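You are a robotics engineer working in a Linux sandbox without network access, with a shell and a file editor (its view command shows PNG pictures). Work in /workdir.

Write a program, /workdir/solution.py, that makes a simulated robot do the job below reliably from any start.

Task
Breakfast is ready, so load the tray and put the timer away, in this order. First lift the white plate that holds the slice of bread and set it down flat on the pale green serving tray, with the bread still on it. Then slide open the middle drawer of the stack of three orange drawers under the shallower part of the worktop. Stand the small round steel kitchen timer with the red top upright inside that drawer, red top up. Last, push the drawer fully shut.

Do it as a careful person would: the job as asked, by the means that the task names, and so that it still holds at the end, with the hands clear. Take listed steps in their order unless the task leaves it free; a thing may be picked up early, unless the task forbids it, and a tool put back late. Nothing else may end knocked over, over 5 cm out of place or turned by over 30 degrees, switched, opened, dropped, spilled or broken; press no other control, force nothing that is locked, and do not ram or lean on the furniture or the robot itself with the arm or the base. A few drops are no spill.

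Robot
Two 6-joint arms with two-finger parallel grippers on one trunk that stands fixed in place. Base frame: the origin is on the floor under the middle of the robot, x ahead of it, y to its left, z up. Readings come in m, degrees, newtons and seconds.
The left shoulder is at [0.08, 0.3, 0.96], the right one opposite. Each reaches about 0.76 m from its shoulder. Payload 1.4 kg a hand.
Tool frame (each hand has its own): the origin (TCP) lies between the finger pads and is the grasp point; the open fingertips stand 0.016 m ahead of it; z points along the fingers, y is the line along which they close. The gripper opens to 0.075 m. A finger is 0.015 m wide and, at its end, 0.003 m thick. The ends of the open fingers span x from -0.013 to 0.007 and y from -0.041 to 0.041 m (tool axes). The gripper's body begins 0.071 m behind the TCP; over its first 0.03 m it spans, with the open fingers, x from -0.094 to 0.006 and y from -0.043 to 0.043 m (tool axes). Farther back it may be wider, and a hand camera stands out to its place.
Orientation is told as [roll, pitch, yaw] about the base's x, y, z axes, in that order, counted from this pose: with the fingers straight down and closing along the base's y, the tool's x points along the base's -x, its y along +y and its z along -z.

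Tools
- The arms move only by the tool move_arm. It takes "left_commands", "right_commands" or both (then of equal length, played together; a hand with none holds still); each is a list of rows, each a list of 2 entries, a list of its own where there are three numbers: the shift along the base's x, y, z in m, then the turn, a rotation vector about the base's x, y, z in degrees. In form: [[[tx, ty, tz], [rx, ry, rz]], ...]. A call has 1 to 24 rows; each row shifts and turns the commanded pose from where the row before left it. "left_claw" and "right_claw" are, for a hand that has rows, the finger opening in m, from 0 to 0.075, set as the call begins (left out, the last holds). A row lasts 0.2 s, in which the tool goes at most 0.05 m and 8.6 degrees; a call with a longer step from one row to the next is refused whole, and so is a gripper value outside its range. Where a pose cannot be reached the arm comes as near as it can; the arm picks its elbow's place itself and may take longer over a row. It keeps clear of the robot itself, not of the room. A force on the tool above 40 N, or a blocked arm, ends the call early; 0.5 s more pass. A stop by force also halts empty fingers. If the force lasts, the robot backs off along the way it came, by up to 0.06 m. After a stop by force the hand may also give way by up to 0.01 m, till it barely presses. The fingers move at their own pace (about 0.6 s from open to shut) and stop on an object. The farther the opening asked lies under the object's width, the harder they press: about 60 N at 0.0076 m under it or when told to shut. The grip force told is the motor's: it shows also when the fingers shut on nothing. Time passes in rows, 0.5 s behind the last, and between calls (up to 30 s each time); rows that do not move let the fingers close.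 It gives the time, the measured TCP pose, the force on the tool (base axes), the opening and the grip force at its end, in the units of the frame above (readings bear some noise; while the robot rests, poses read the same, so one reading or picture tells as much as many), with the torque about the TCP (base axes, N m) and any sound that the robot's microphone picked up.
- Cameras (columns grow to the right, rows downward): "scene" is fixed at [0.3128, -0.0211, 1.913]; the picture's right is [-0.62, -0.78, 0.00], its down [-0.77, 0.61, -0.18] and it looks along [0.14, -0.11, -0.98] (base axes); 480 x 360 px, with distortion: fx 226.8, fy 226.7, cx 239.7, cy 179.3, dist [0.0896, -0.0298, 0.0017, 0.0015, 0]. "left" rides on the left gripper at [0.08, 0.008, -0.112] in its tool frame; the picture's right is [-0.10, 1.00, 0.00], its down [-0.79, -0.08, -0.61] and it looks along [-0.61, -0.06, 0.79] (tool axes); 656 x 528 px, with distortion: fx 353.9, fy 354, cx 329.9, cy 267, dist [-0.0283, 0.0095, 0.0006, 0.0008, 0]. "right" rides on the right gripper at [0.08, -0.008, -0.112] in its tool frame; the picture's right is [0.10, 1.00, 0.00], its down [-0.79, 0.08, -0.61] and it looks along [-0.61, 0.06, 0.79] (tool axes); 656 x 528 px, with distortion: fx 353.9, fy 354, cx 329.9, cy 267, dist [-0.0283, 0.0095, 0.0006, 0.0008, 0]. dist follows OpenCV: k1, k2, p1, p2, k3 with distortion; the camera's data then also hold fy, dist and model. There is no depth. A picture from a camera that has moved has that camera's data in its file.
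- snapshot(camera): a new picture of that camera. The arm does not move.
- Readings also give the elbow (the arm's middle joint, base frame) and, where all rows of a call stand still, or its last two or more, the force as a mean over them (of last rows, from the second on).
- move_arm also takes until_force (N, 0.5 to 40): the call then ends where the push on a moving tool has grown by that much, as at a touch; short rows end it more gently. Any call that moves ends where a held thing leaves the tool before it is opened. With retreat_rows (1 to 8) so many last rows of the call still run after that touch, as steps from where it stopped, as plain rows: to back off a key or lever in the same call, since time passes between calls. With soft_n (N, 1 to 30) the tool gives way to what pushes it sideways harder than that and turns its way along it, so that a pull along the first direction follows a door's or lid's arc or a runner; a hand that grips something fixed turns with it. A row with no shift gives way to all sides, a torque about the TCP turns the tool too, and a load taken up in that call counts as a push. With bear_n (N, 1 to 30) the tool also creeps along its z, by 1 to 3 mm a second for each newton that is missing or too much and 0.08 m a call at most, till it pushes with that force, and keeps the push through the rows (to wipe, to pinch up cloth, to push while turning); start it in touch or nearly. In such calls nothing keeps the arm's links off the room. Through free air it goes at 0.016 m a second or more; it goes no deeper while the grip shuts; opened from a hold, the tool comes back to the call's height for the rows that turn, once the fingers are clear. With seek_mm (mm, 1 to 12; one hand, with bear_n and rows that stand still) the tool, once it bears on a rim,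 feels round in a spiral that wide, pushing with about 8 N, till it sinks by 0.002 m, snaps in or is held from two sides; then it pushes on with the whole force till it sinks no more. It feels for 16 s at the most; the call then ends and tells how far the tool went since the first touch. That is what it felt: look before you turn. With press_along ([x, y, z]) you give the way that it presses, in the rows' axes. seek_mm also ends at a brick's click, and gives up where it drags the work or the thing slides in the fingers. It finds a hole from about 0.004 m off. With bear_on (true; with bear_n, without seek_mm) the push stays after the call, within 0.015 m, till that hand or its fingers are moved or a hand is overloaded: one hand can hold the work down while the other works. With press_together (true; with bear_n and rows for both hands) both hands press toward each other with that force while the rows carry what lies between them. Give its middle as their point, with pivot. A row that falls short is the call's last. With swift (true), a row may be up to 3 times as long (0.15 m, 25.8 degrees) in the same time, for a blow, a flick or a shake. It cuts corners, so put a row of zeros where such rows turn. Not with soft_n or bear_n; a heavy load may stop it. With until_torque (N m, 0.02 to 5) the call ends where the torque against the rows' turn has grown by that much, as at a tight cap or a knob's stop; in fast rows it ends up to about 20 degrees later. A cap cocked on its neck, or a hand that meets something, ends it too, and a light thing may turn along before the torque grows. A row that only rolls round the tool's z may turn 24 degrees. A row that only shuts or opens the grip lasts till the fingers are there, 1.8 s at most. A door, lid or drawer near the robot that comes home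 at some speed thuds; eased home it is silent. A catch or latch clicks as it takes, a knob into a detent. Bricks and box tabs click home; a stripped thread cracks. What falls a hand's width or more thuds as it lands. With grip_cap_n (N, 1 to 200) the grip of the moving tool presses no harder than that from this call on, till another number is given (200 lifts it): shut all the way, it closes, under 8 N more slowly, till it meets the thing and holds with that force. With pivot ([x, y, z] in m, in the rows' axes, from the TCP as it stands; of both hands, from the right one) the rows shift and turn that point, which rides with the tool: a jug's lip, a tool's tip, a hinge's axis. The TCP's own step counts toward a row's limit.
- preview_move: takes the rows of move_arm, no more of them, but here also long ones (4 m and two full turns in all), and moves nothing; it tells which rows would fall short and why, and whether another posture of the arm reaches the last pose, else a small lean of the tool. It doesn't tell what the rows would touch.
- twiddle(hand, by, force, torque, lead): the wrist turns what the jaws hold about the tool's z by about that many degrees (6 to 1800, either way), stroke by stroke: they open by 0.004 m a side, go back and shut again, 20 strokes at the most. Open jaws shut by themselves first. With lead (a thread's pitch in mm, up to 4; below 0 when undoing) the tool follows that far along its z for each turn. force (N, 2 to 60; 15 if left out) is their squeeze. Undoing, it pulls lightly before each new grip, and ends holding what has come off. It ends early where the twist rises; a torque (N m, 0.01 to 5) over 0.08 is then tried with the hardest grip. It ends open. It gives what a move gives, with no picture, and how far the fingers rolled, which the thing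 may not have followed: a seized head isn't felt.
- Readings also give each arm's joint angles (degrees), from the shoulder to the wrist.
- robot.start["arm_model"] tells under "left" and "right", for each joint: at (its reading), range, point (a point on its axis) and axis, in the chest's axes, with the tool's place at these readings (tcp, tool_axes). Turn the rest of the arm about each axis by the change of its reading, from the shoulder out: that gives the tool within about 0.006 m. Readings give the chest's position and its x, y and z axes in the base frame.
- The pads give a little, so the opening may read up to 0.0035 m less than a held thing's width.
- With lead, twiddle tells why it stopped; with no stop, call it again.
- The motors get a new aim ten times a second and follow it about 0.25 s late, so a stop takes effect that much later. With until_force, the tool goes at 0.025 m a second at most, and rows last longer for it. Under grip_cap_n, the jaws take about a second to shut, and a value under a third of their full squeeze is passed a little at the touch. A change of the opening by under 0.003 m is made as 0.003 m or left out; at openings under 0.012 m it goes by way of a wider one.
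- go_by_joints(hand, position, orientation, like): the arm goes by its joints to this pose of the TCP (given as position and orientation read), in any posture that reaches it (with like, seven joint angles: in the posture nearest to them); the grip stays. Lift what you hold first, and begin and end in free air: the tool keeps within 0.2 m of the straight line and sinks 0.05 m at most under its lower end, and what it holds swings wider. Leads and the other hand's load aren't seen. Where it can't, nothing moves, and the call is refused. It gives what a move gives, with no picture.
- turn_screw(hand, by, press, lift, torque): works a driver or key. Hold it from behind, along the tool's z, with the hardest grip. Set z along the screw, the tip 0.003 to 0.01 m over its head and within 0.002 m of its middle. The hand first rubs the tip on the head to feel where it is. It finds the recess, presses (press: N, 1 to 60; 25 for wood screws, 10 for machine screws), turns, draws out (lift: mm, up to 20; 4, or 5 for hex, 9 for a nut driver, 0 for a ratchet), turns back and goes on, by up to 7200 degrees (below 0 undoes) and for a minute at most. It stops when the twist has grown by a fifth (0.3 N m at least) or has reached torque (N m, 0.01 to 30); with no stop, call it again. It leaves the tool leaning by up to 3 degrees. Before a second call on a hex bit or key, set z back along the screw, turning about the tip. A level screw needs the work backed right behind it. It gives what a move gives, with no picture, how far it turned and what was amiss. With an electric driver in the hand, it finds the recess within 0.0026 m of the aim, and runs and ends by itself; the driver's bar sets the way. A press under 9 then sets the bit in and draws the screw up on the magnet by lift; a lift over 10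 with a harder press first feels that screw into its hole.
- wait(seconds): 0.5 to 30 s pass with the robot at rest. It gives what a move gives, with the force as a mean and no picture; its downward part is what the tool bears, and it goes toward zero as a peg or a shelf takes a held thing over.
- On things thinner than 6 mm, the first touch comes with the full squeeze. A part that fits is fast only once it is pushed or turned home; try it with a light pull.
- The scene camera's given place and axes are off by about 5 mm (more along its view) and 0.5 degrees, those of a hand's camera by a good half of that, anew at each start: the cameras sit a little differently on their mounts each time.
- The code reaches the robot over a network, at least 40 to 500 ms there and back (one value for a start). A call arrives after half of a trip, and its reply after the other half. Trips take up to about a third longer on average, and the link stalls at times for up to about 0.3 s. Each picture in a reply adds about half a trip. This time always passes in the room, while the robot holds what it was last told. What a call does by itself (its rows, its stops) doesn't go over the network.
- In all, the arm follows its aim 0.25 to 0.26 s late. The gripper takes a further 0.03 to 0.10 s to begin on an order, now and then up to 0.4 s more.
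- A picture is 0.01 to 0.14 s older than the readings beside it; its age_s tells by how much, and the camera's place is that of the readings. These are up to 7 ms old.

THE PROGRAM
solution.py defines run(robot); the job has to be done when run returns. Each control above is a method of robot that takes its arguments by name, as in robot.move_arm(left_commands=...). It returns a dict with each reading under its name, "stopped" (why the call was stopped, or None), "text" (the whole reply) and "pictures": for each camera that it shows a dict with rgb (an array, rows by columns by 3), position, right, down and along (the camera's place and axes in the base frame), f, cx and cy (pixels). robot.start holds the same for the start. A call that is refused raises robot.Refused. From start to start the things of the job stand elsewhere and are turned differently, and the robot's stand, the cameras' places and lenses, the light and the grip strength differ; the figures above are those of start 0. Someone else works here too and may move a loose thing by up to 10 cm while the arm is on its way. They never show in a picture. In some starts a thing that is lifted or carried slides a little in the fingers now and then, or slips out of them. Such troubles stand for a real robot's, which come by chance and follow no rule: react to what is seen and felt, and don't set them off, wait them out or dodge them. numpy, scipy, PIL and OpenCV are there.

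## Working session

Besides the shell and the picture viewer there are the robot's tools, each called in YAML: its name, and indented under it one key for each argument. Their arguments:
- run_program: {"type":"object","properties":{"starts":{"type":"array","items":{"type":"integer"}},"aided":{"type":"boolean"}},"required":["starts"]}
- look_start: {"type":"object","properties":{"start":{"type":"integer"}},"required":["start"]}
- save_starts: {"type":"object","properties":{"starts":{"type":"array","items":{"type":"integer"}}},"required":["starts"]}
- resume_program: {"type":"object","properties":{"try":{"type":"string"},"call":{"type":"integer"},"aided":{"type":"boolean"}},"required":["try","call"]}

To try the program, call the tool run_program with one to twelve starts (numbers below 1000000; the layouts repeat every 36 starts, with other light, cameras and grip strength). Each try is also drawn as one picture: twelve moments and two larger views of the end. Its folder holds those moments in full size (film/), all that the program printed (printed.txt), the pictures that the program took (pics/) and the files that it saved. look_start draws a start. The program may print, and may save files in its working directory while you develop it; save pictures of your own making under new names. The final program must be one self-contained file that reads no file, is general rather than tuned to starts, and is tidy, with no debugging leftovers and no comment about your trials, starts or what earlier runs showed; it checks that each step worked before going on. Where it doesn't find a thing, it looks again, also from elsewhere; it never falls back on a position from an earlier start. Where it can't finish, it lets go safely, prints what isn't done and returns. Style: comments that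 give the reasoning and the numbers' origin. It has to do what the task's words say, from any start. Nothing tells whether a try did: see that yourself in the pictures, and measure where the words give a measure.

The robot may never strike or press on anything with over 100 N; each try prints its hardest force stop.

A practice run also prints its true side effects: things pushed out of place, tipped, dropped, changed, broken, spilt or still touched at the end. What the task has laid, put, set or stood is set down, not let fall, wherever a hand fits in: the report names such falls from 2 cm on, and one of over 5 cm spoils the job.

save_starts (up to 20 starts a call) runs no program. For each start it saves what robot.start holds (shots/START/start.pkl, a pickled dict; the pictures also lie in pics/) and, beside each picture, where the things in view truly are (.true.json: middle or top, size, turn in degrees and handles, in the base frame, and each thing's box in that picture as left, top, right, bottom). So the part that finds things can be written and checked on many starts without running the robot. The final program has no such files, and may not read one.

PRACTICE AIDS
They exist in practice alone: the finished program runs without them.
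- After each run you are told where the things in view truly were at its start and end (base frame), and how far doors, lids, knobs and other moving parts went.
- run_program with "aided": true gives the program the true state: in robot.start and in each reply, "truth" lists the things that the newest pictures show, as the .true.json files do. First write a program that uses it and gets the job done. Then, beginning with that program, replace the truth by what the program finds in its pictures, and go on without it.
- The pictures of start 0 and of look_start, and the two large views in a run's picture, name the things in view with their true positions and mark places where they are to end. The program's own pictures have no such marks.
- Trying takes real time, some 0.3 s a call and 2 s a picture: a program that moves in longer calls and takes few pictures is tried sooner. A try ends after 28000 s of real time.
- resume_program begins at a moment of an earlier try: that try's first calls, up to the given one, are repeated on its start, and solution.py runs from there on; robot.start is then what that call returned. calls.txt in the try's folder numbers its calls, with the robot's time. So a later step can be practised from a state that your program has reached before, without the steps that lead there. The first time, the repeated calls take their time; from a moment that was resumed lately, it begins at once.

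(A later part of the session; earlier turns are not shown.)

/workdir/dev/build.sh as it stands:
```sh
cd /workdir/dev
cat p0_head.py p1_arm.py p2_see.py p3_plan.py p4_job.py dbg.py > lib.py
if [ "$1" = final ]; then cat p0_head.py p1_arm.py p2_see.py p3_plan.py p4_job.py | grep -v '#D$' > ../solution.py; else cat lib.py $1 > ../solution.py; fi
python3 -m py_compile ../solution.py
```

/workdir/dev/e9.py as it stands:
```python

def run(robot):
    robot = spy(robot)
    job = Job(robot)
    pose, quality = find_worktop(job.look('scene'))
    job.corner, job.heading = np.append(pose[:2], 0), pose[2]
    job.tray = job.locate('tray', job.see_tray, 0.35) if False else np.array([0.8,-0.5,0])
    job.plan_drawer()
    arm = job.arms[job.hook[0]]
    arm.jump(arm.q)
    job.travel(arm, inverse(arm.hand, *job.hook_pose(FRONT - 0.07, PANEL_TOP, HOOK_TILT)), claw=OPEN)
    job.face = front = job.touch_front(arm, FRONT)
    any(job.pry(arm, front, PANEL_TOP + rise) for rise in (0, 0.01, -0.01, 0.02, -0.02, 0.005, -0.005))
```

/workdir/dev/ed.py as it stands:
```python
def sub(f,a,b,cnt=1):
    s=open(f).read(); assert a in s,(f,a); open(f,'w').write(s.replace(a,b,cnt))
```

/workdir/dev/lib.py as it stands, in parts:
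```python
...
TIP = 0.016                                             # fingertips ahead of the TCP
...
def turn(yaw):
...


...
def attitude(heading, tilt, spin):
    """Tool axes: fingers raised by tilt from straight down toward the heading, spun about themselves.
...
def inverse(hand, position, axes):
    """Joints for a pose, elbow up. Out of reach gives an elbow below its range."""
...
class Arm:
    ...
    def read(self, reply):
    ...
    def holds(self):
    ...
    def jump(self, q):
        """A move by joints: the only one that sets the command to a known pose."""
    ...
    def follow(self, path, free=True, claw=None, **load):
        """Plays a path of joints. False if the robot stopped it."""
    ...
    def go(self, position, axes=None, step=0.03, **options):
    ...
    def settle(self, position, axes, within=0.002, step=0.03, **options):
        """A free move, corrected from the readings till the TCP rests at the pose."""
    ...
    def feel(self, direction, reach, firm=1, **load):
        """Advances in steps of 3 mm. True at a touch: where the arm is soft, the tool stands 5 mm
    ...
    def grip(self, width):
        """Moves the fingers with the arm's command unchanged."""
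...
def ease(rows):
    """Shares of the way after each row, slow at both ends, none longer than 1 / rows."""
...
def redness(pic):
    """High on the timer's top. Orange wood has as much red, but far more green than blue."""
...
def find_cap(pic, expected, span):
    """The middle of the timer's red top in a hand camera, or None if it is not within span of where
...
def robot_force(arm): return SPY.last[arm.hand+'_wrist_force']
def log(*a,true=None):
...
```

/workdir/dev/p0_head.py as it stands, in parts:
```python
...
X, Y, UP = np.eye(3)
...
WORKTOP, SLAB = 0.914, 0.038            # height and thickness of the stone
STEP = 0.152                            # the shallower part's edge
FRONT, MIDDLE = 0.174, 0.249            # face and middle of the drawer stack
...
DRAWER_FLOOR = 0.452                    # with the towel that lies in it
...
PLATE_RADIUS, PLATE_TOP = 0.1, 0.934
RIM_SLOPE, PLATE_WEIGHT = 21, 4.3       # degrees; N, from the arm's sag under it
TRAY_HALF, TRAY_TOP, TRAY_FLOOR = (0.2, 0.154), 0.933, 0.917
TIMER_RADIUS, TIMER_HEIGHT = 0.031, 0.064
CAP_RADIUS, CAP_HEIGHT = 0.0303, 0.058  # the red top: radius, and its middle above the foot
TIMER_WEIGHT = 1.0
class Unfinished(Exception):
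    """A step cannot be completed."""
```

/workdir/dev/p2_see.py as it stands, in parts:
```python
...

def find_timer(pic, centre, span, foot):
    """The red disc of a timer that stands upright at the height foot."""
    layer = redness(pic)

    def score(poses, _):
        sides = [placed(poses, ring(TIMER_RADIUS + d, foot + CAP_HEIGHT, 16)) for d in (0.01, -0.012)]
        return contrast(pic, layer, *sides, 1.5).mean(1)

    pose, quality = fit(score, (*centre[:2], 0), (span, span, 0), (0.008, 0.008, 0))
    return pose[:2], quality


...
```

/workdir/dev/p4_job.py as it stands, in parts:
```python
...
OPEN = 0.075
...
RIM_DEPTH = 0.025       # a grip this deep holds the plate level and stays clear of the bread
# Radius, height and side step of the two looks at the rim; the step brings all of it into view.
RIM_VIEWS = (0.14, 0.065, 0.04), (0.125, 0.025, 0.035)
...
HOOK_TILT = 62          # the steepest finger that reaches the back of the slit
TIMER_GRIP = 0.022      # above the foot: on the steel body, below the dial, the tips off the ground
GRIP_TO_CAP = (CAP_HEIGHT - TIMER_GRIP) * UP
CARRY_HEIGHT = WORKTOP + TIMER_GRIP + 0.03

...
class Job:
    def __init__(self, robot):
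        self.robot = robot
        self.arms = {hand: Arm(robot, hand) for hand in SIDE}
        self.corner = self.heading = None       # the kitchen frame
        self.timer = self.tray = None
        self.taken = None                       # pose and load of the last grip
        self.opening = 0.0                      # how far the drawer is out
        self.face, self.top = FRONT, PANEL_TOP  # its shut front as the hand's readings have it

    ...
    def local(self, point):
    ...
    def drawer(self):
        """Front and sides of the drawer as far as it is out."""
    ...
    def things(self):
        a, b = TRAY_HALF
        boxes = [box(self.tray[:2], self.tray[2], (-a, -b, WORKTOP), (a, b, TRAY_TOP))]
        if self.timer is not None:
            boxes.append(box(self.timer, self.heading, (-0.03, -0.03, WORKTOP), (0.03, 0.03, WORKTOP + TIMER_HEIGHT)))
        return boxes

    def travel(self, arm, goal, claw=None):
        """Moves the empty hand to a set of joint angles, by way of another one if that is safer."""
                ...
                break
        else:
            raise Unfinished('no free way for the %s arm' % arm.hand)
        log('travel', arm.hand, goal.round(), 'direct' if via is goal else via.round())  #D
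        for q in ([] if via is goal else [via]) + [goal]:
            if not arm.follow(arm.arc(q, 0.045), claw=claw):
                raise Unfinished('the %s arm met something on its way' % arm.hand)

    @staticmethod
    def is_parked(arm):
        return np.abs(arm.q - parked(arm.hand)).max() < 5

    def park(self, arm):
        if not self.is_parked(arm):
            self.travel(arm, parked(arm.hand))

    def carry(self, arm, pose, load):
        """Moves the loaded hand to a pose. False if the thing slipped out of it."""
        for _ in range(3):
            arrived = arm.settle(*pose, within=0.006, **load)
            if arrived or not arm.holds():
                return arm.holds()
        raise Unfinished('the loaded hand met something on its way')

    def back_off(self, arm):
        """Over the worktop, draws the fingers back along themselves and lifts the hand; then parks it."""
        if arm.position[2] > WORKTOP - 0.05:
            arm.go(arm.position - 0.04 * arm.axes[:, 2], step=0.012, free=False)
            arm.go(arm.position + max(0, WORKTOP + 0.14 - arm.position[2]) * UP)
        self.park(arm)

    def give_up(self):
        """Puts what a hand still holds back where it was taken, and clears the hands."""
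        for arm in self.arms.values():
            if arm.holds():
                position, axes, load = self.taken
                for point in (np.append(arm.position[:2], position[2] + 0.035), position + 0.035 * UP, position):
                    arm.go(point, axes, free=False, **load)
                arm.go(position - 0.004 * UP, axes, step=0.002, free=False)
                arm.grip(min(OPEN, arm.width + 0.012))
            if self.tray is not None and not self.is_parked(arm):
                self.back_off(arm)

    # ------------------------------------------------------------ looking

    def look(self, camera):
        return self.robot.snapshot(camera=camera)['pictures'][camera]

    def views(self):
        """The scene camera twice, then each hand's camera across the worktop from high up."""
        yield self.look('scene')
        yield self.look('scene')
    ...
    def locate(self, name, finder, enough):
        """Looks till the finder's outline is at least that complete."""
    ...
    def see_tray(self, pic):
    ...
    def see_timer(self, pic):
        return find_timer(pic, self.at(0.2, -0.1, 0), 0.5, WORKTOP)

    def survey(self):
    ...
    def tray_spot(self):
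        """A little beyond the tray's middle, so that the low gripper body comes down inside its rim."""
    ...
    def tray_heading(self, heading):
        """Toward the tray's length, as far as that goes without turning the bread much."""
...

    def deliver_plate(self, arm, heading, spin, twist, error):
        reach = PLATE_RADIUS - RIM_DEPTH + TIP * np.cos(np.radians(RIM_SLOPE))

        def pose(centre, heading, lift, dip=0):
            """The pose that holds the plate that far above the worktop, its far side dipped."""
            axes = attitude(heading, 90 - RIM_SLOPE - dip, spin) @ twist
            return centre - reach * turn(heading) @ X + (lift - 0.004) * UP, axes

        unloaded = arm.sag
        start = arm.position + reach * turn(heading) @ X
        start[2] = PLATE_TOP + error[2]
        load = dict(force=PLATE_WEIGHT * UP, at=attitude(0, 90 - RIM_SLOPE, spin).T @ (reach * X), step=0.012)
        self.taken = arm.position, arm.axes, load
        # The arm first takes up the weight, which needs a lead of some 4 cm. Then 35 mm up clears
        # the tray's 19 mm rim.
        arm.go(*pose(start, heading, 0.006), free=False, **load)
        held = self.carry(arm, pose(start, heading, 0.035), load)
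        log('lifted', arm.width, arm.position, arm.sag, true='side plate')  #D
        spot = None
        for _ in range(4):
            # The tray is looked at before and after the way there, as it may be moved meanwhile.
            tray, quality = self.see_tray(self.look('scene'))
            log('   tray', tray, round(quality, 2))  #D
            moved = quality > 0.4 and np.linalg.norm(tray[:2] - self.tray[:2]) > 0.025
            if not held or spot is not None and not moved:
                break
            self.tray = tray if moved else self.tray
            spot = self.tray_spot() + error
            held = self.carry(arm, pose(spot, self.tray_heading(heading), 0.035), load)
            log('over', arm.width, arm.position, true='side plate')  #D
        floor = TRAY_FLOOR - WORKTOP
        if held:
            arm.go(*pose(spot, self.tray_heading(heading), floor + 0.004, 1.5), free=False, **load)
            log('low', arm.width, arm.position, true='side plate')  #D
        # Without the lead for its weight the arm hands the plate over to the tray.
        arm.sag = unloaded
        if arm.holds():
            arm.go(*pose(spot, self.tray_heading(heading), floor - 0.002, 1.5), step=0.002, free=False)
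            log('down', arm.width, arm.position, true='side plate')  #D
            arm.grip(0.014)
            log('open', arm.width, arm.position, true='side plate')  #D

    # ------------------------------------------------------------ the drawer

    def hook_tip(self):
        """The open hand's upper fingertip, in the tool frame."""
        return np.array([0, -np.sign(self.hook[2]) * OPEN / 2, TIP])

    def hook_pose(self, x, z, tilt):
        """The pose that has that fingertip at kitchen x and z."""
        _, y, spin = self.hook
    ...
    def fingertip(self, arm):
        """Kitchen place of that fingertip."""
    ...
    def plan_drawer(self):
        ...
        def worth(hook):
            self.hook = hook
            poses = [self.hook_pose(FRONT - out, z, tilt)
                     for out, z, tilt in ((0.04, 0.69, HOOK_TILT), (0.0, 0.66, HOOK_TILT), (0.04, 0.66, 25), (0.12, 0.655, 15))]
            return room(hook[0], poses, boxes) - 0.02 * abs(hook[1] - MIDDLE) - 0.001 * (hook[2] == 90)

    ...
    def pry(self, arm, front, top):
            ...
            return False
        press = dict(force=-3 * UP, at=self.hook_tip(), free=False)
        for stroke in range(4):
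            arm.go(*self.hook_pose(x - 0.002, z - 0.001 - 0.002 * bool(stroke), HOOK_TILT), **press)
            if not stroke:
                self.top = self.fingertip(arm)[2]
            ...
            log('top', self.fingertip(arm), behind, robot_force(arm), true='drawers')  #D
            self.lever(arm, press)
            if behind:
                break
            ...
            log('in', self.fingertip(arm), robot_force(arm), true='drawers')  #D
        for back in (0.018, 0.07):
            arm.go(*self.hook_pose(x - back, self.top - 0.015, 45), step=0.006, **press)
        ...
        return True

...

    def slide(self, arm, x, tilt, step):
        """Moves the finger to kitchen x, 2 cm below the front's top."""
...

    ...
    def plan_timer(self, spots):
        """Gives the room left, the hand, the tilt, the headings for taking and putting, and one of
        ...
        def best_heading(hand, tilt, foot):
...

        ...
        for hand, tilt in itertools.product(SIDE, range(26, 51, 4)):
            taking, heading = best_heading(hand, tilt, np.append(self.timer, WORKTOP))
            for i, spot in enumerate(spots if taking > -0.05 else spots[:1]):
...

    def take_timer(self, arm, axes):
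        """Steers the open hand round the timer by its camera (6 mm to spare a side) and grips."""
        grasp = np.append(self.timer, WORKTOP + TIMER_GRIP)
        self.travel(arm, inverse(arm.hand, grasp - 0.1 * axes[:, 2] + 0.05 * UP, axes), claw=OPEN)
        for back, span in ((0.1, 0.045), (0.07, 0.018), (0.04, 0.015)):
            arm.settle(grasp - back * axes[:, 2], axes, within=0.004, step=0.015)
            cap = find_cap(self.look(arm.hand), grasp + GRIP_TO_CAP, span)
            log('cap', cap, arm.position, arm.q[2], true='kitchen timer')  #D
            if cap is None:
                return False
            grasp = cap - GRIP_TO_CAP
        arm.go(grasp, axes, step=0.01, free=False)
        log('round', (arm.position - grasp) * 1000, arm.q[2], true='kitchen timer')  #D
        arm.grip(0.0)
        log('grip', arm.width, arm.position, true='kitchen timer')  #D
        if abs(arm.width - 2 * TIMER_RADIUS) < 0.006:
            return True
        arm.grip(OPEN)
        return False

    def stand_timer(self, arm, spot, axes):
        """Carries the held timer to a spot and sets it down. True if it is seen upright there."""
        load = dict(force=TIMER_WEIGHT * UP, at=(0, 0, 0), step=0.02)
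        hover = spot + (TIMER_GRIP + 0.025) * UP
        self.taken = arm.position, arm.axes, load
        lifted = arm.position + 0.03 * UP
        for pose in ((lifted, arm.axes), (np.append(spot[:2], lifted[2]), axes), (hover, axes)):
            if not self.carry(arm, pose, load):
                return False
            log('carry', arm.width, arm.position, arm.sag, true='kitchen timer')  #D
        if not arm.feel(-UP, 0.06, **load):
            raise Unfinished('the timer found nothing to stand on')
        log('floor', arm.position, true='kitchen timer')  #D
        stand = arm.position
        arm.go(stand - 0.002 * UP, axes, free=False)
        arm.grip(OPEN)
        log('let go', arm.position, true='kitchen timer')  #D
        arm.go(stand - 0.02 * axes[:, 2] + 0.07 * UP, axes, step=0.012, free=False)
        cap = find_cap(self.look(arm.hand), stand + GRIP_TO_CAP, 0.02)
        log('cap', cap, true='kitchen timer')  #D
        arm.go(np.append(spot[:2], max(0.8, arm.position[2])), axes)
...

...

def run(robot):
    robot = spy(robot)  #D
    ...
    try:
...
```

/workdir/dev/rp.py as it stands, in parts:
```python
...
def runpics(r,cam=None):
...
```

```bash
cd /workdir/runs; for r in 036_start1013 037_start1043; do grep -v feel $r/log.txt | sed -n '/\] slit/,$p' | cut -c1-120; cat $r/printed.txt; done
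```

```text
[31] slit [0.191  0.2506 0.6825] 0.0209 [-14.9, -0.1, 9.7] [0.0, -0.0]
[32] top [0.1895 0.2502 0.6813] False [5.2, 0.3, -0.4] [0.0002, -0.0]
[32]    step 61.8004 [0.1895 0.2502 0.6813] [5.2, 0.3, -0.4] [0.0002, -0.0]
[33]    step 58.2001 [0.1888 0.2481 0.6811] [1.1, 0.1, 0.7] [0.0004, -0.0]
[34]    step 55.8192 [0.1878 0.25   0.6812] [-3.2, -0.7, 0.3] [0.001, -0.0]
[35]    step 54.6273 [0.1868 0.2504 0.6814] [2.0, -1.1, -5.0] [0.0015, -0.0]
[36]    step 51.4084 [0.1832 0.2502 0.6825] [7.9, 0.0, -3.6] [0.0036, -0.0]
[37]    step 48.4077 [0.182  0.2482 0.6823] [-2.5, -1.2, 1.4] [0.0044, -0.0]
[38]    step 45.5193 [0.1803 0.25   0.6819] [-9.0, -1.2, 2.8] [0.0056, -0.0]
[39]    step 42.1247 [0.1784 0.2497 0.6821] [-11.9, -0.7, 5.6] [0.0072, -0.0]
[40] flat [0.1787 0.2478 0.6834] [-3.8, 0.2, 1.5] [0.0071, -0.0]
[41] in [0.1895 0.2493 0.6808] [-8.7, 0.5, 6.6] [0.0071, -0.0]
[42] top [0.1887 0.2477 0.6778] True [-3.6, 1.0, 6.2] [0.0071, -0.0]
[42]    step 61.7023 [0.1887 0.2477 0.6778] [-3.6, 1.0, 6.2] [0.0071, -0.0]
[43]    step 57.6002 [0.1881 0.2484 0.6785] [5.7, 0.2, -1.8] [0.0074, -0.0]
[44]    step 53.5003 [0.188  0.2486 0.6783] [2.4, 0.6, -0.5] [0.0074, -0.0]
[45]    step 49.6036 [0.1862 0.2486 0.6773] [-10.8, -0.3, 5.2] [0.009, -0.0]
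[46]    step 45.2014 [0.1834 0.2499 0.6765] [-7.1, -1.4, 4.4] [0.0118, -0.0]
[47]    step 40.8016 [0.1809 0.2499 0.6754] [-8.6, -0.3, 5.6] [0.014, -0.0]
[48] lever [0.1799 0.2493 0.6746] [3.0, -0.1, 4.2] [0.0161, -0.0]
[49] lever [0.1273 0.2473 0.6753] [5.1, -0.5, -2.1] [0.0689, -0.0]
[25] slit [0.1631 0.249  0.6826] 0.0001 [-10.8, -0.3, 7.1] [-0.0, 0.0]
[36] slit [0.1638 0.2482 0.7006] 0.0008 [-10.9, -0.5, 9.6] [-0.0, 0.0]
[44] slit [0.1625 0.2491 0.6762] -0.0005 [-10.1, 0.5, 9.1] [-0.0, 0.0]
[60] slit [0.183  0.2511 0.7015] 0.02 [-12.8, -0.7, 10.2] [-0.0, -0.0]
[61] top [0.1797 0.2468 0.7   ] False [0.0, 0.1, 5.4] [0.0002, -0.0]
[61]    step 62.0004 [0.1797 0.2468 0.7   ] [0.0, 0.1, 5.4] [0.0002, -0.0]
[62]    step 58.1001 [0.178  0.2506 0.7005] [1.0, -0.7, -0.1] [0.0005, -0.0]
[63]    step 54.2006 [0.1764 0.2482 0.7002] [1.8, 1.0, -0.1] [0.0006, -0.0]
[64]    step 50.1 [0.1756 0.2503 0.7001] [-0.2, -1.0, -1.2] [0.0006, -0.0]
[65]    step 46.1003 [0.1749 0.2488 0.6994] [-0.9, 0.1, 0.1] [0.0007, -0.0]
[66]    step 42.0 [0.1743 0.2491 0.6991] [-1.8, -0.3, 1.6] [0.0007, -0.0]
[67] flat [0.1724 0.2479 0.7056] [-1.0, 0.8, 3.1] [0.0006, -0.0]
[68] in [0.1813 0.2508 0.7032] [-2.3, -0.9, 3.1] [0.0006, -0.0]
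[69] top [0.1815 0.2483 0.7001] False [-2.2, 0.6, 7.2] [0.0005, -0.0]
[69]    step 62.2 [0.1815 0.2483 0.7001] [-2.2, 0.6, 7.2] [0.0005, -0.0]
[70]    step 58.4002 [0.1799 0.2505 0.7005] [3.1, -0.1, -0.1] [0.0006, -0.0]
[71]    step 54.6002 [0.1785 0.248  0.7004] [2.0, 0.5, -2.6] [0.0007, -0.0]
[72]    step 50.5 [0.1777 0.2509 0.7001] [0.4, 0.3, -0.6] [0.0012, -0.0]
[73]    step 46.3001 [0.1765 0.2483 0.6996] [-1.6, 0.4, 0.1] [0.0025, -0.0]
[74]    step 42.3015 [0.1749 0.2502 0.699 ] [-0.9, -0.3, 0.6] [0.0037, -0.0]
[75] flat [0.1721 0.2492 0.7049] [-2.7, 0.9, 5.0] [0.0038, -0.0]
[76] in [0.1818 0.2485 0.7023] [-0.8, 0.1, 2.1] [0.0038, -0.0]
[77] top [0.1818 0.2513 0.6989] False [-2.0, -1.1, 5.2] [0.0038, -0.0]
[77]    step 62.2 [0.1818 0.2513 0.6989] [-2.0, -1.1, 5.2] [0.0038, -0.0]
[78]    step 58.1001 [0.1813 0.2507 0.6996] [4.3, -1.0, -4.1] [0.0047, -0.0]
[79]    step 54.3001 [0.18   0.2487 0.6995] [1.9, 0.9, -1.0] [0.0057, -0.0]
[80]    step 50.2003 [0.179  0.2495 0.699 ] [2.2, -0.6, -3.4] [0.0075, -0.0]
[81]    step 45.8001 [0.1779 0.2485 0.6975] [0.9, -0.5, -2.9] [0.0098, -0.0]
[82]    step 41.5 [0.1767 0.2496 0.6964] [0.1, -0.3, 0.8] [0.0118, -0.0]
[83] flat [0.1712 0.2488 0.7058] [-1.4, 1.5, 3.6] [0.0123, -0.0]
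[84] in [0.1807 0.2495 0.7027] [-2.8, 1.3, 2.7] [0.0123, -0.0]
[85] top [0.178  0.2494 0.6961] True [-2.2, -0.3, 5.5] [0.0123, -0.0]
[85]    step 61.4004 [0.178  0.2494 0.6961] [-2.2, -0.3, 5.5] [0.0123, -0.0]
[86]    step 57.1001 [0.1767 0.2487 0.6963] [3.7, 0.1, -2.3] [0.0136, -0.0]
[87]    step 53.1001 [0.1752 0.2488 0.6964] [1.3, 0.2, -1.9] [0.0146, -0.0]
[88]    step 49.1007 [0.1746 0.2492 0.696 ] [2.3, 0.0, -1.5] [0.0149, -0.0]
[89]    step 45.4001 [0.1744 0.2484 0.6958] [2.5, -0.5, -2.2] [0.0151, -0.0]
[90]    step 41.6004 [0.1733 0.2486 0.6955] [0.4, 1.1, -0.2] [0.0156, -0.0]
[91] lever [0.1707 0.2476 0.6947] [2.6, 0.4, 6.0] [0.0169, -0.0]
[92] lever [0.122  0.2467 0.6961] [4.5, 1.2, -0.9] [0.0653, -0.0]
```

```bash
cd /workdir/dev; python3 - <<'EOF'
s=open('p4_job.py').read()
i=s.index("        for back in (0.018, 0.07):"); j=s.index("    def slide(self")
s=s[:i]+'''        for back, tilt in ((0.02, 40), (0.07, 36)):
            arm.go(*self.hook_pose(x - back, self.top - 0.015, tilt), step=0.006, **press)
            log('lever', self.fingertip(arm), robot_force(arm), true='drawers')  #D
        return True

    def lever(self, arm, x, press):
        """Steepens the finger whose tip is at x till the slit has forced that back by 1 cm. It
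        wedges there, so it is turned in small steps from where it has got to, and drawn back by
        1 mm for each degree that it lags."""
        wall, aim = x, HOOK_TILT
        for _ in range(12):
            now, _, z = self.fingertip(arm)
            tilt = np.degrees(np.arccos(-arm.axes[2, 2]))
            log('   step', tilt, self.fingertip(arm), robot_force(arm), true='drawers')  #D
            if tilt < 34 or now < wall - 0.011:
                break
            back = 0.001 * max(0, tilt - aim)
            x, aim = min(x, now + 0.001) - back, tilt - 4
            arm.go(*self.hook_pose(x, z + back / 2, aim), **press)

'''+s[j:]
s=s.replace("self.lever(arm, press)","self.lever(arm, x - 0.001, press)")
s=s.replace("(0.0, 0.66, HOOK_TILT), (0.04, 0.66, 25)","(0.0, 0.66, HOOK_TILT), (-0.005, 0.68, 36), (0.04, 0.66, 25)")
open('p4_job.py','w').write(s)
EOF
bash build.sh e9.py
```

```text
(no output)
```

resume_program:
  try: "028_start1013"
  call: 37
  aided: true

```text
start 1013: the program ran to its end; ended at 153 s after 53 calls; force stops 0; side effects: linen drawer is still touched; picture: runs/038_start1013/film.png
truly, at the start (base frame, m): side plate middle [0.75, -0.06, 0.924], turned -90.0 degrees; serving tray top [0.75, -0.387, 0.917], turned 8.0 degrees; linen drawer middle [0.913, 0.342, 0.535], slid to 0.0 (shut 0.0, open 0.4); kitchen timer middle [0.595, 0.04, 0.931], turned -90.0 degrees; dial middle [0.595, 0.04, 0.962], turned to 0.0 degrees (shut 0.0, open 355.0); serving tray middle [0.75, -0.387, 0.923], turned 7.0 degrees; utensil drawer middle [0.757, -0.183, 0.767], slid to 0.0 (shut 0.0, open 0.4); slice of bread middle [0.749, -0.06, 0.927]
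truly, at the end (base frame, m): side plate middle [0.785, -0.388, 0.927], turned -107.0 degrees; serving tray top [0.75, -0.387, 0.917], turned 8.0 degrees; linen drawer middle [0.846, 0.342, 0.535], slid to 0.0669 (shut 0.0, open 0.4); kitchen timer middle [0.595, 0.04, 0.931], turned -90.0 degrees; cutlery drawer middle [0.916, 0.342, 0.767], slid to -0.0 (shut 0.0, open 0.4); tea towel middle [0.883, 0.344, 0.452], its own corners [[0.716, 0.458, 0.45], [0.718, 0.453, 0.452], [0.725, 0.454, 0.453], [0.729, 0.454, 0.455]], 26% lying open; disposal switch middle [0.73, 0.633, 0.77], turned to -7.0 degrees (shut -7.0, open 7.0); dial middle [0.595, 0.04, 0.962], turned to 0.0 degrees (shut 0.0, open 355.0)
truly, parts that move: linen drawer slides from 0 (shut) to 400 (open) mm: 0 at the start, 0 to 66.9 on the way, 66.9 at the end; dial turns from 0 (shut) to 355 (open) degrees: 0 at the start, 0 to 0 on the way, 0 at the end; utensil drawer slides from 0 (shut) to 400 (open) mm: 0 at the start, 0 to 0 on the way, 0 at the end; disposal switch turns from -7 (shut) to 7 (open) degrees: -7 at the start, -7 to -7 on the way, -7 at the end; cutlery drawer slides from 0 (shut) to 400 (open) mm: 0 at the start, 0 to 0 on the way, -0 at the end
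```

resume_program:
  try: "028_start1043"
  call: 35
  aided: true

```text
start 1043: the program ran to its end; ended at 146 s after 61 calls; force stops 0; side effects: linen drawer is still touched; picture: runs/039_start1043/film.png
truly, at the start (base frame, m): side plate middle [0.65, -0.06, 0.924], turned -90.0 degrees; serving tray top [0.687, -0.409, 0.917], turned 1.0 degrees; linen drawer middle [0.813, 0.342, 0.535], slid to 0.0 (shut 0.0, open 0.4); kitchen timer middle [0.495, 0.04, 0.931], turned -90.0 degrees; dial middle [0.495, 0.04, 0.962], turned to 0.0 degrees (shut 0.0, open 355.0); utensil drawer middle [0.657, -0.183, 0.767], slid to 0.0 (shut 0.0, open 0.4); serving tray middle [0.687, -0.409, 0.923], turned 0.0 degrees; slice of bread middle [0.649, -0.06, 0.927]; disposal switch middle [0.63, 0.633, 0.77], turned to -7.0 degrees (shut -7.0, open 7.0); cutlery drawer middle [0.816, 0.342, 0.767], slid to 0.0 (shut 0.0, open 0.4)
truly, at the end (base frame, m): side plate middle [0.737, -0.409, 0.927], turned -109.0 degrees; serving tray top [0.687, -0.409, 0.917], turned 1.0 degrees; linen drawer middle [0.731, 0.342, 0.535], slid to 0.0812 (shut 0.0, open 0.4); kitchen timer middle [0.495, 0.04, 0.931], turned -90.0 degrees; cutlery drawer middle [0.816, 0.342, 0.767], slid to -0.0 (shut 0.0, open 0.4); tea towel middle [0.769, 0.344, 0.452], its own corners [[0.602, 0.458, 0.45], [0.604, 0.453, 0.452], [0.61, 0.454, 0.453], [0.615, 0.454, 0.455]], 26% lying open; disposal switch middle [0.63, 0.633, 0.77], turned to -7.0 degrees (shut -7.0, open 7.0); dial middle [0.495, 0.04, 0.962], turned to 0.0 degrees (shut 0.0, open 355.0)
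truly, parts that move: linen drawer slides from 0 (shut) to 400 (open) mm: 0 at the start, 0 to 81.2 on the way, 81.2 at the end; dial turns from 0 (shut) to 355 (open) degrees: 0 at the start, 0 to 0 on the way, 0 at the end; utensil drawer slides from 0 (shut) to 400 (open) mm: 0 at the start, 0 to 0 on the way, 0 at the end; disposal switch turns from -7 (shut) to 7 (open) degrees: -7 at the start, -7 to -7 on the way, -7 at the end; cutlery drawer slides from 0 (shut) to 400 (open) mm: 0 at the start, 0 to 0 on the way, -0 at the end; pan drawer slides from 0 (shut) to 400 (open) mm: 0 at the start, 0 to 0 on the way, 0 at the end
```

```bash
cd /workdir/runs; for r in 038_start1013 039_start1043; do grep -v feel $r/log.txt | cut -c1-120; cat $r/printed.txt; done
```

```text
[1] plan drawer ('left', 0.24900000000000003, -90) 0.0053 
[1] pull 0.37 20 
[2] travel left [ -1.  79.  98. -59.   1.  90.] direct 
[16] front [0.1699 0.2487 0.6546] [-15.5, -1.1, 10.2] [-0.0, 0.0]
[33] slit [0.1909 0.2522 0.6824] 0.0209 [-18.5, -0.2, 10.4] [0.0, -0.0]
[34] top [0.1891 0.2507 0.6811] False [6.1, 0.1, -1.2] [0.0001, -0.0]
[34]    step 61.9007 [0.1891 0.2507 0.6811] [6.1, 0.1, -1.2] [0.0001, -0.0]
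[35]    step 58.7005 [0.1898 0.2473 0.6816] [-3.8, -0.9, -0.8] [0.0001, -0.0]
[36]    step 56.9096 [0.1889 0.2506 0.6817] [-4.6, -2.3, -2.6] [0.0005, -0.0]
[37]    step 55.8261 [0.1882 0.2502 0.6819] [7.4, -0.9, -8.3] [0.001, -0.0]
[38]    step 53.5285 [0.1856 0.2502 0.6816] [5.9, -0.4, -3.8] [0.0027, -0.0]
[39]    step 50.7183 [0.1839 0.2471 0.6819] [-3.0, 0.1, 0.2] [0.0044, -0.0]
[40]    step 48.7307 [0.1827 0.2507 0.6824] [-8.5, -0.6, -1.4] [0.0052, -0.0]
[41]    step 45.7375 [0.1807 0.2477 0.6829] [-2.3, -0.8, -1.1] [0.007, -0.0]
[42]    step 42.1279 [0.1782 0.2503 0.6827] [-10.0, -0.9, 4.1] [0.0087, -0.0]
[43] flat [0.1823 0.2459 0.6896] [-9.5, 0.1, 6.4] [0.0087, -0.0]
[44] in [0.1906 0.2483 0.683 ] [-11.2, -0.7, 7.0] [0.0087, -0.0]
[45] top [0.1882 0.2489 0.6775] True [-6.1, -0.1, 9.4] [0.0087, -0.0]
[45]    step 61.5 [0.1882 0.2489 0.6775] [-6.1, -0.1, 9.4] [0.0087, -0.0]
[46]    step 57.8001 [0.1899 0.2487 0.6772] [-2.5, -1.4, 0.7] [0.0086, -0.0]
[47]    step 53.8003 [0.1888 0.2494 0.6767] [-4.1, -0.6, 4.0] [0.0086, -0.0]
[48]    step 49.7007 [0.1871 0.2489 0.6759] [-18.0, -0.9, 10.5] [0.0102, -0.0]
[49]    step 44.7004 [0.1845 0.2488 0.6742] [-12.0, -1.0, 6.6] [0.0133, -0.0]
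[50]    step 39.6017 [0.1816 0.2489 0.6718] [-20.6, -2.5, 13.1] [0.0156, -0.0]
[51]    step 33.7021 [0.1773 0.2487 0.6715] [-17.3, -0.8, 10.4] [0.0178, -0.0]
[52] lever [0.1786 0.2472 0.6729] [9.5, 0.2, -1.2] [0.0193, -0.0]
[53] lever [0.1297 0.2454 0.6723] [5.9, 0.7, -2.0] [0.0669, -0.0]
[1] plan drawer ('left', 0.24900000000000003, -90) 0.0053 
[1] pull 0.35 0 
[2] travel left [ -4.  77. 122. -81.   2.  89.] direct 
[13] front [0.1624 0.25   0.6548] [-7.2, -0.9, 6.6] [-0.0, 0.0]
[25] slit [0.1627 0.2498 0.6829] 0.0003 [-12.4, -0.4, 8.4] [-0.0, 0.0]
[42] slit [0.1834 0.2485 0.7012] 0.021 [-14.3, -0.8, 12.5] [0.0, -0.0]
[43] top [0.1828 0.2479 0.7007] False [3.6, -0.6, -1.2] [0.0001, -0.0]
[43]    step 62.2017 [0.1828 0.2479 0.7007] [3.6, -0.6, -1.2] [0.0001, -0.0]
[44]    step 58.2009 [0.1818 0.2491 0.7002] [0.5, -1.8, -1.2] [0.0027, -0.0]
[45]    step 53.901 [0.181  0.2489 0.699 ] [-5.4, -1.2, -0.4] [0.0057, -0.0]
[46]    step 49.1007 [0.1802 0.249  0.6968] [-2.0, -1.0, 0.4] [0.0087, -0.0]
[47]    step 44.4004 [0.1788 0.2488 0.6951] [-1.4, -0.6, 0.7] [0.0112, -0.0]
[48]    step 39.7001 [0.1772 0.2487 0.6934] [-1.8, -0.9, 1.0] [0.0134, -0.0]
[49]    step 34.7011 [0.1756 0.2488 0.6913] [-3.1, -1.1, 1.4] [0.0156, -0.0]
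[50]    step 29.9006 [0.1736 0.2486 0.6903] [-1.8, 0.3, 0.3] [0.0174, -0.0]
[51] flat [0.1755 0.2496 0.7087] [-3.0, 0.3, 2.8] [0.0174, -0.0]
[52] in [0.1822 0.2481 0.702 ] [-6.8, 0.8, 5.9] [0.0174, -0.0]
[53] top [0.18   0.2501 0.6921] True [0.5, -0.9, 3.9] [0.0174, -0.0]
[53]    step 60.5 [0.18   0.2501 0.6921] [0.5, -0.9, 3.9] [0.0174, -0.0]
[54]    step 56.0001 [0.1802 0.248  0.6908] [-0.1, 1.1, -0.7] [0.0175, -0.0]
[55]    step 51.5001 [0.1805 0.2506 0.689 ] [0.7, -0.1, -1.6] [0.0175, -0.0]
[56]    step 47.2001 [0.1807 0.2479 0.6869] [1.5, -0.1, -1.3] [0.0176, -0.0]
[57]    step 42.4 [0.1805 0.2501 0.6847] [0.7, -0.6, -1.3] [0.0176, -0.0]
[58]    step 37.9001 [0.1793 0.2486 0.6825] [-0.4, -0.2, -0.1] [0.0187, -0.0]
[59]    step 32.8 [0.1764 0.2503 0.6808] [-2.8, 0.0, 1.2] [0.0205, -0.0]
[60] lever [0.1649 0.2483 0.6846] [2.1, -0.5, 1.7] [0.0314, -0.0]
[61] lever [0.1142 0.2472 0.6843] [3.8, -0.9, -3.8] [0.0812, -0.0]
```

```bash
cd /workdir/dev; sed -i 's/(-0.005, 0.68, 36)/(0.03, 0.68, 34)/' p4_job.py; python3 side.py 028_start1013 3 0.6 0 191_left 194_left 196_left
```

```text
(no output)
```

View /workdir/pics/t.png

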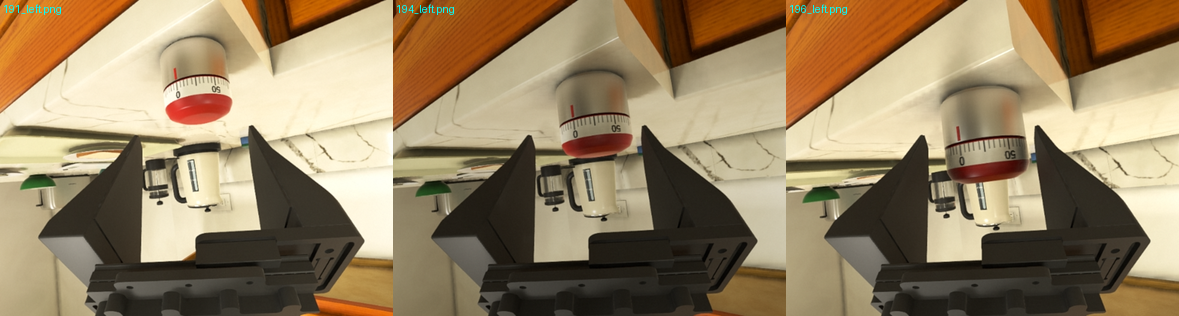

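```bash
cd /workdir/dev; cat rp.py; bash build.sh; cat > t8.py <<'EOF'
from lib import *
from rp import runpics
from PIL import Image
import sys
P=runpics('028_start1013','left')
out=[]
for n,pic,last,truth in [(x[0],x[1],x[2],x[3]) for x in P][2:5]:
    print(n, find_cap(pic,np.array([0.597,0.042,0.96]),0.2), pic['position'])
    L=redness(pic)[60:330,200:460]
    out.append(np.vstack([pic['rgb'][60:330,200:460],np.dstack([(L>0.3)*255,(L>0.6)*255,np.clip(L*200,0,255)]).astype(np.uint8)]))
Image.fromarray(np.hstack(out)).save('/workdir/pics/t.png')
EOF
python3 t8.py
```

```text
import glob,json,pickle,numpy as np
from PIL import Image
def runpics(r,cam=None):
    d=glob.glob('/workdir/runs/%s_*'%r)[0] if '_' not in r else '/workdir/runs/'+r
    P=pickle.load(open(d+'/pics.pkl','rb')); out=[]
    for c in ('scene','left','right'):
        fs=[f for f in sorted(glob.glob(d+'/pics/*_%s.png'%c),key=lambda f:int(f.split('/')[-1].split('_')[0])) if '/000_' not in f]
        ps=[p for p in P if p[1]==c]
        for f,p in zip(fs[-len(ps):],ps):
            pic=dict(p[2]); pic['rgb']=np.array(Image.open(f).convert('RGB')); out.append((p[0],c,pic,p[3],p[4],f))
    return sorted([o for o in out if cam in (None,o[1])],key=lambda o:o[0])Traceback (most recent call last):
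  File "/workdir/dev/t8.py", line 8, in <module>
    print(n, find_cap(pic,np.array([0.597,0.042,0.96]),0.2), pic['position'])
             ~~~~~~~~^^^^^^^^^^^^^^^^^^^^^^^^^^^^^^^^^^^^^^
  File "/workdir/dev/lib.py", line 440, in find_cap
    eye = np.array(pic['position'])
                   ~~~^^^^^^^^^^^^
TypeError: string indices must be integers, not 'str'
```

```bash
cd /workdir/dev; sed -i 's/(x\[0\],x\[1\],x\[2\],x\[3\]) for x in P\]\[2:5\]/(x[0],x[2],x[3],x[4]) for x in P][0:3]/' t8.py; python3 t8.py
```

```text
161 [0.5937 0.0391 0.9589] [0.4231 0.13   1.0275]
163 [0.5968 0.042  0.96  ] [0.4313 0.129  0.9926]
165 [0.6114 0.0336 0.9619] [0.4536 0.1199 0.972 ]
```

View /workdir/pics/t.png

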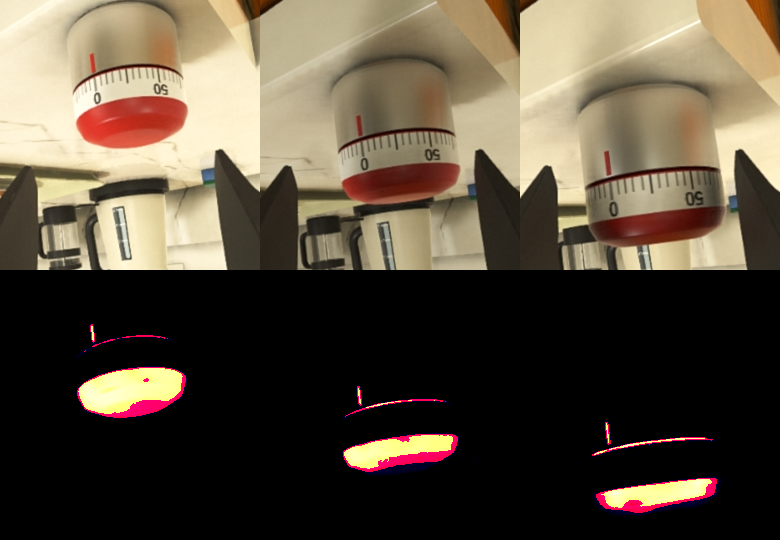

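```bash
cd /workdir/dev; python3 - <<'EOF'
from ed import sub
s=open('p4_job.py').read()
i=s.index("    def deliver_plate("); j=s.index("    # ------------------------------------------------------------ the drawer")
s=s[:i]+'''    def deliver_plate(self, arm, heading, spin, twist, error):
        """Carries the plate to the tray and lets go. It is set down after each way, and only then is
        the tray looked at again, in case it was moved meanwhile."""
        for _ in range(4):
            tray, quality = self.see_tray(self.look('scene'))
            log('   tray', tray, round(quality, 2))  #D
            if quality > 0.4 and np.linalg.norm(tray[:2] - self.tray[:2]) > 0.02:
                self.tray = tray
            start = arm.position + GRIP_TO_PLATE * turn(heading) @ X
            start[2] = PLATE_TOP + error[2]
            way = self.tray_spot() + error - start
            if np.linalg.norm(way) < 0.025:
                break
            self.hop(arm, start, way, heading, self.tray_heading(heading), spin, twist)
            log('hop', arm.width, arm.position, true='side plate')  #D
            if not arm.holds():
                return
            heading = self.tray_heading(heading)
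            # Commanded to where it rests, the hand neither bears the plate nor presses on it.
            for _ in range(2):
                arm.go(arm.position - 0.002 * UP, attitude(heading, 90 - RIM_SLOPE - 1.5, spin) @ twist, free=False)
                log('down', arm.width, arm.position, true='side plate')  #D
        arm.grip(0.014)
        log('open', arm.width, arm.position, true='side plate')  #D

    @staticmethod
    def hop(arm, start, way, heading, final_heading, spin, twist):
        """Lifts, carries and sets down in one call. Bearing the plate takes a lead of 6 to 8 cm, and
        an arm that comes to rest that far from its command is stopped as blocked."""
        rows = np.arange(1, 23)
        shares = np.r_[np.zeros(5), ease(10), np.ones(4)]
        # 4 cm up clears the tray's 19 mm rim by more than the lead is ever wrong.
        lifts = np.interp(rows, (2, 6, 17, 20, 22), (0, 0.04, 0.04, 0.012, TRAY_FLOOR - WORKTOP))
        path = []
        for share, lift in zip(shares, lifts):
            toward = heading + share * (final_heading - heading)
            position = start + share * way - GRIP_TO_PLATE * turn(toward) @ X + (lift - 0.004) * UP
            path.append(inverse(arm.hand, position, attitude(toward, 90 - RIM_SLOPE, spin) @ twist))
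        arm.follow(path, free=False, force=np.outer(np.interp(rows, (20, 22), (1, 0.5)), PLATE_WEIGHT * UP),
                   at=attitude(0, 90 - RIM_SLOPE, spin).T @ (GRIP_TO_PLATE * X))
        if arm.stopped and arm.holds():
            arm.jump(arm.q)     # the arm sank after the stop, so its command has to be set anew

'''+s[j:]
s=s.replace("""# Radius, height and side step""","""GRIP_TO_PLATE = PLATE_RADIUS - RIM_DEPTH + TIP * np.cos(np.radians(RIM_SLOPE))
# Radius, height and side step""")
# timer
s=s.replace("""        return find_timer(pic, self.at(0.2, -0.1, 0), 0.5, WORKTOP)
""","""        \"\"\"The foot of the upright timer, on the worktop or in the open drawer.\"\"\"
        foot, quality = find_timer(pic, self.at(0.2, -0.1, WORKTOP), 0.5)
        x, y, _ = self.local(foot)
        sightings = [(foot, quality if x > (STEP if y > 0.01 else 0) - 0.01 else 0)]
        if self.opening:
            sightings.append(find_timer(pic, self.at(FRONT - self.opening / 2, MIDDLE, DRAWER_FLOOR), 0.17))
        return max(sightings, key=lambda sighting: sighting[1])
""")
s=s.replace("best_heading(hand, tilt, np.append(self.timer, WORKTOP))","best_heading(hand, tilt, self.timer)")
i=s.index("    def take_timer("); j=s.index("def run(robot)")
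s=s[:i]+'''    def take_timer(self, arm, axes):
        """Steers the open hand round the timer by its camera (6 mm to spare a side) and grips."""
        grasp = self.timer + TIMER_GRIP * UP
        self.travel(arm, inverse(arm.hand, grasp - 0.1 * axes[:, 2] + 0.05 * UP, axes), claw=OPEN)
        # From close by only the cap's dim side shows, which makes it seem up to 2 cm too far off.
        # So the last look corrects the aim only along the line on which the fingers close.
        for back, span, trust in ((0.1, 0.045, (1, 1, 1)), (0.075, 0.02, (1, 1, 1)), (0.04, 0.03, (0, 1, 0))):
            arm.settle(grasp - back * axes[:, 2], axes, within=0.004, step=0.015)
            cap = find_cap(self.look(arm.hand), grasp + GRIP_TO_CAP, span)
            log('cap', cap, arm.position, arm.q[2], true='kitchen timer')  #D
            if cap is None:
                return False
            miss = axes.T @ (cap - GRIP_TO_CAP - grasp) * trust
            if back < 0.05 and abs(miss[1]) > 0.01:
                return False
            grasp = grasp + axes @ miss
        arm.go(grasp, axes, step=0.01, free=False)
        log('round', (arm.position - grasp) * 1000, arm.q[2], true='kitchen timer')  #D
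        arm.grip(0.0)
        log('grip', arm.width, arm.position, true='kitchen timer')  #D
        if abs(arm.width - 2 * TIMER_RADIUS) < 0.006:
            return True
        arm.grip(OPEN)
        return False

    def stand_timer(self, arm, spot, axes):
        """Carries the held timer to a spot and sets it down, unless it slips out on the way."""
        self.taken = arm.position, arm.axes
        lifted = arm.position + 0.03 * UP
        # 9 cm over the spot is clear however far the timer has slid in the fingers.
        above = np.append(spot[:2], min(lifted[2], spot[2] + 0.09))
        for pose in ((lifted, arm.axes), (np.append(spot[:2], lifted[2]), axes), (above, axes)):
            if not self.carry(arm, *pose):
                return
            log('carry', arm.width, arm.position, arm.sag, true='kitchen timer')  #D
        cap = find_cap(self.look(arm.hand), arm.position + GRIP_TO_CAP, 0.06)
        log('in hand', None if cap is None else cap - arm.position)  #D
        if cap is not None:
            # The hand's height reading was seen up to 2 cm off here.
            arm.go(arm.position - max(0, cap[2] - CAP_HEIGHT - spot[2] - 0.025) * UP, axes, 0.01, free=False, **TIMER_LOAD)
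        self.set_down(arm)
        arm.go(np.append(arm.position[:2], max(0.8, arm.position[2])), axes)

    def set_down(self, arm):
        """Lowers the timer till it stands, lets go and lifts the hand off it."""
        axes = arm.axes
        if not arm.feel(-UP, 0.1, firm=1.6, **TIMER_LOAD):
            raise Unfinished('the timer found nothing to stand on')
        log('floor', arm.position, true='kitchen timer')  #D
        arm.go(arm.position - 0.002 * UP, free=False)
        arm.grip(OPEN)
        log('let go', arm.position, true='kitchen timer')  #D
        arm.go(arm.position - 0.02 * axes[:, 2] + 0.07 * UP, axes, step=0.012, free=False)
        log('off', arm.position, true='kitchen timer')  #D

    def stow_timer(self):
        inside = [self.at(x, MIDDLE + y, DRAWER_FLOOR) for y in (0, 0.05, -0.05) for x in (0.04, 0.07, 0.01)]
        relay = self.at(0.05, -0.05, WORKTOP)
        for _ in range(7):
            self.timer = self.locate('upright timer', self.see_timer, 0.4)
            if self.timer[2] < WORKTOP:
                return
            plan = self.plan_timer(inside)
            # Only the worktop's corner is sure to be in reach of the hand that reaches the drawer.
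            if min(plan[:2]) < 0.005 and np.linalg.norm(self.timer - relay) > 0.025:
                plan = self.plan_timer([relay])
            log('plan timer', plan)  #D
            taking, putting, hand, tilt, heading, inward, spot = plan
            # The pads are long enough for a grip that falls 2 cm short of the lifted pose.
            if taking < -0.045 or putting < -0.01:
                raise Unfinished('the timer is out of reach')
            arm = self.arms[hand]
            if self.take_timer(arm, attitude(heading, tilt, 0)):
                self.stand_timer(arm, spot, attitude(inward, tilt, 0))
            self.back_off(arm)
        raise Unfinished('the timer did not get into the drawer')


'''+s[j:]
i=s.index("    def carry(self"); j=s.index("    def back_off(self")
s=s[:i]+s[j:]
s=s.replace('''    def stand_timer(self''','''    @staticmethod
    def carry(arm, position, axes):
        """Moves the hand that holds the timer. False if that slipped out of it."""
        for _ in range(3):
            if arm.settle(position, axes, within=0.006, step=0.02, **TIMER_LOAD) or not arm.holds():
                return arm.holds()
        raise Unfinished('the loaded hand met something on its way')

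    def stand_timer(self''')
i=s.index("    def give_up(self"); j=s.index("    # ------------------------------------------------------------ looking")
s=s[:i]+'''    def give_up(self):
        """Clears the hands. The plate rests between calls; a held timer goes back to where it stood."""
        for arm in self.arms.values():
            if arm.holds() and arm.width > TIMER_RADIUS:
                position, axes = self.taken
                for point in (arm.position, position):
                    arm.go(np.append(point[:2], position[2] + 0.04), axes, free=False, **TIMER_LOAD)
                self.set_down(arm)
            elif arm.holds():
                arm.grip(arm.width + 0.01)
            if self.tray is not None and not self.is_parked(arm):
                self.back_off(arm)

'''+s[j:]
s=s.replace("CARRY_HEIGHT =","TIMER_LOAD = dict(force=TIMER_WEIGHT * UP, at=(0, 0, 0))\nCARRY_HEIGHT =")
s=s.replace("# pose and load of the last grip","# the pose in which the timer was gripped")
s=s.replace("if self.timer is not None:\n            boxes.append","if self.timer is not None and self.timer[2] == WORKTOP:\n            boxes.append")
open('p4_job.py','w').write(s)
sub('p2_see.py','''def find_timer(pic, centre, span, foot):
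    """The red disc of a timer that stands upright at the height foot."""''','''def find_timer(pic, centre, span):
    """The foot of a timer that stands upright at the centre's height, from its red disc."""''')
sub('p2_see.py','foot + CAP_HEIGHT, 16)','centre[2] + CAP_HEIGHT, 16)')
sub('p2_see.py','''(0.008, 0.008, 0))
    return pose[:2], quality''','''(0.008, 0.008, 0))
    return np.append(pose[:2], centre[2]), quality''')
sub('p0_head.py','21, 4.3','21, 4.1')
EOF
grep -n "step=0.001\|def go\|def settle" p*.py; bash build.sh
```

```text
p1_arm.py:192:    def go(self, position, axes=None, step=0.03, **options):
p1_arm.py:195:    def settle(self, position, axes, within=0.002, step=0.03, **options):
```

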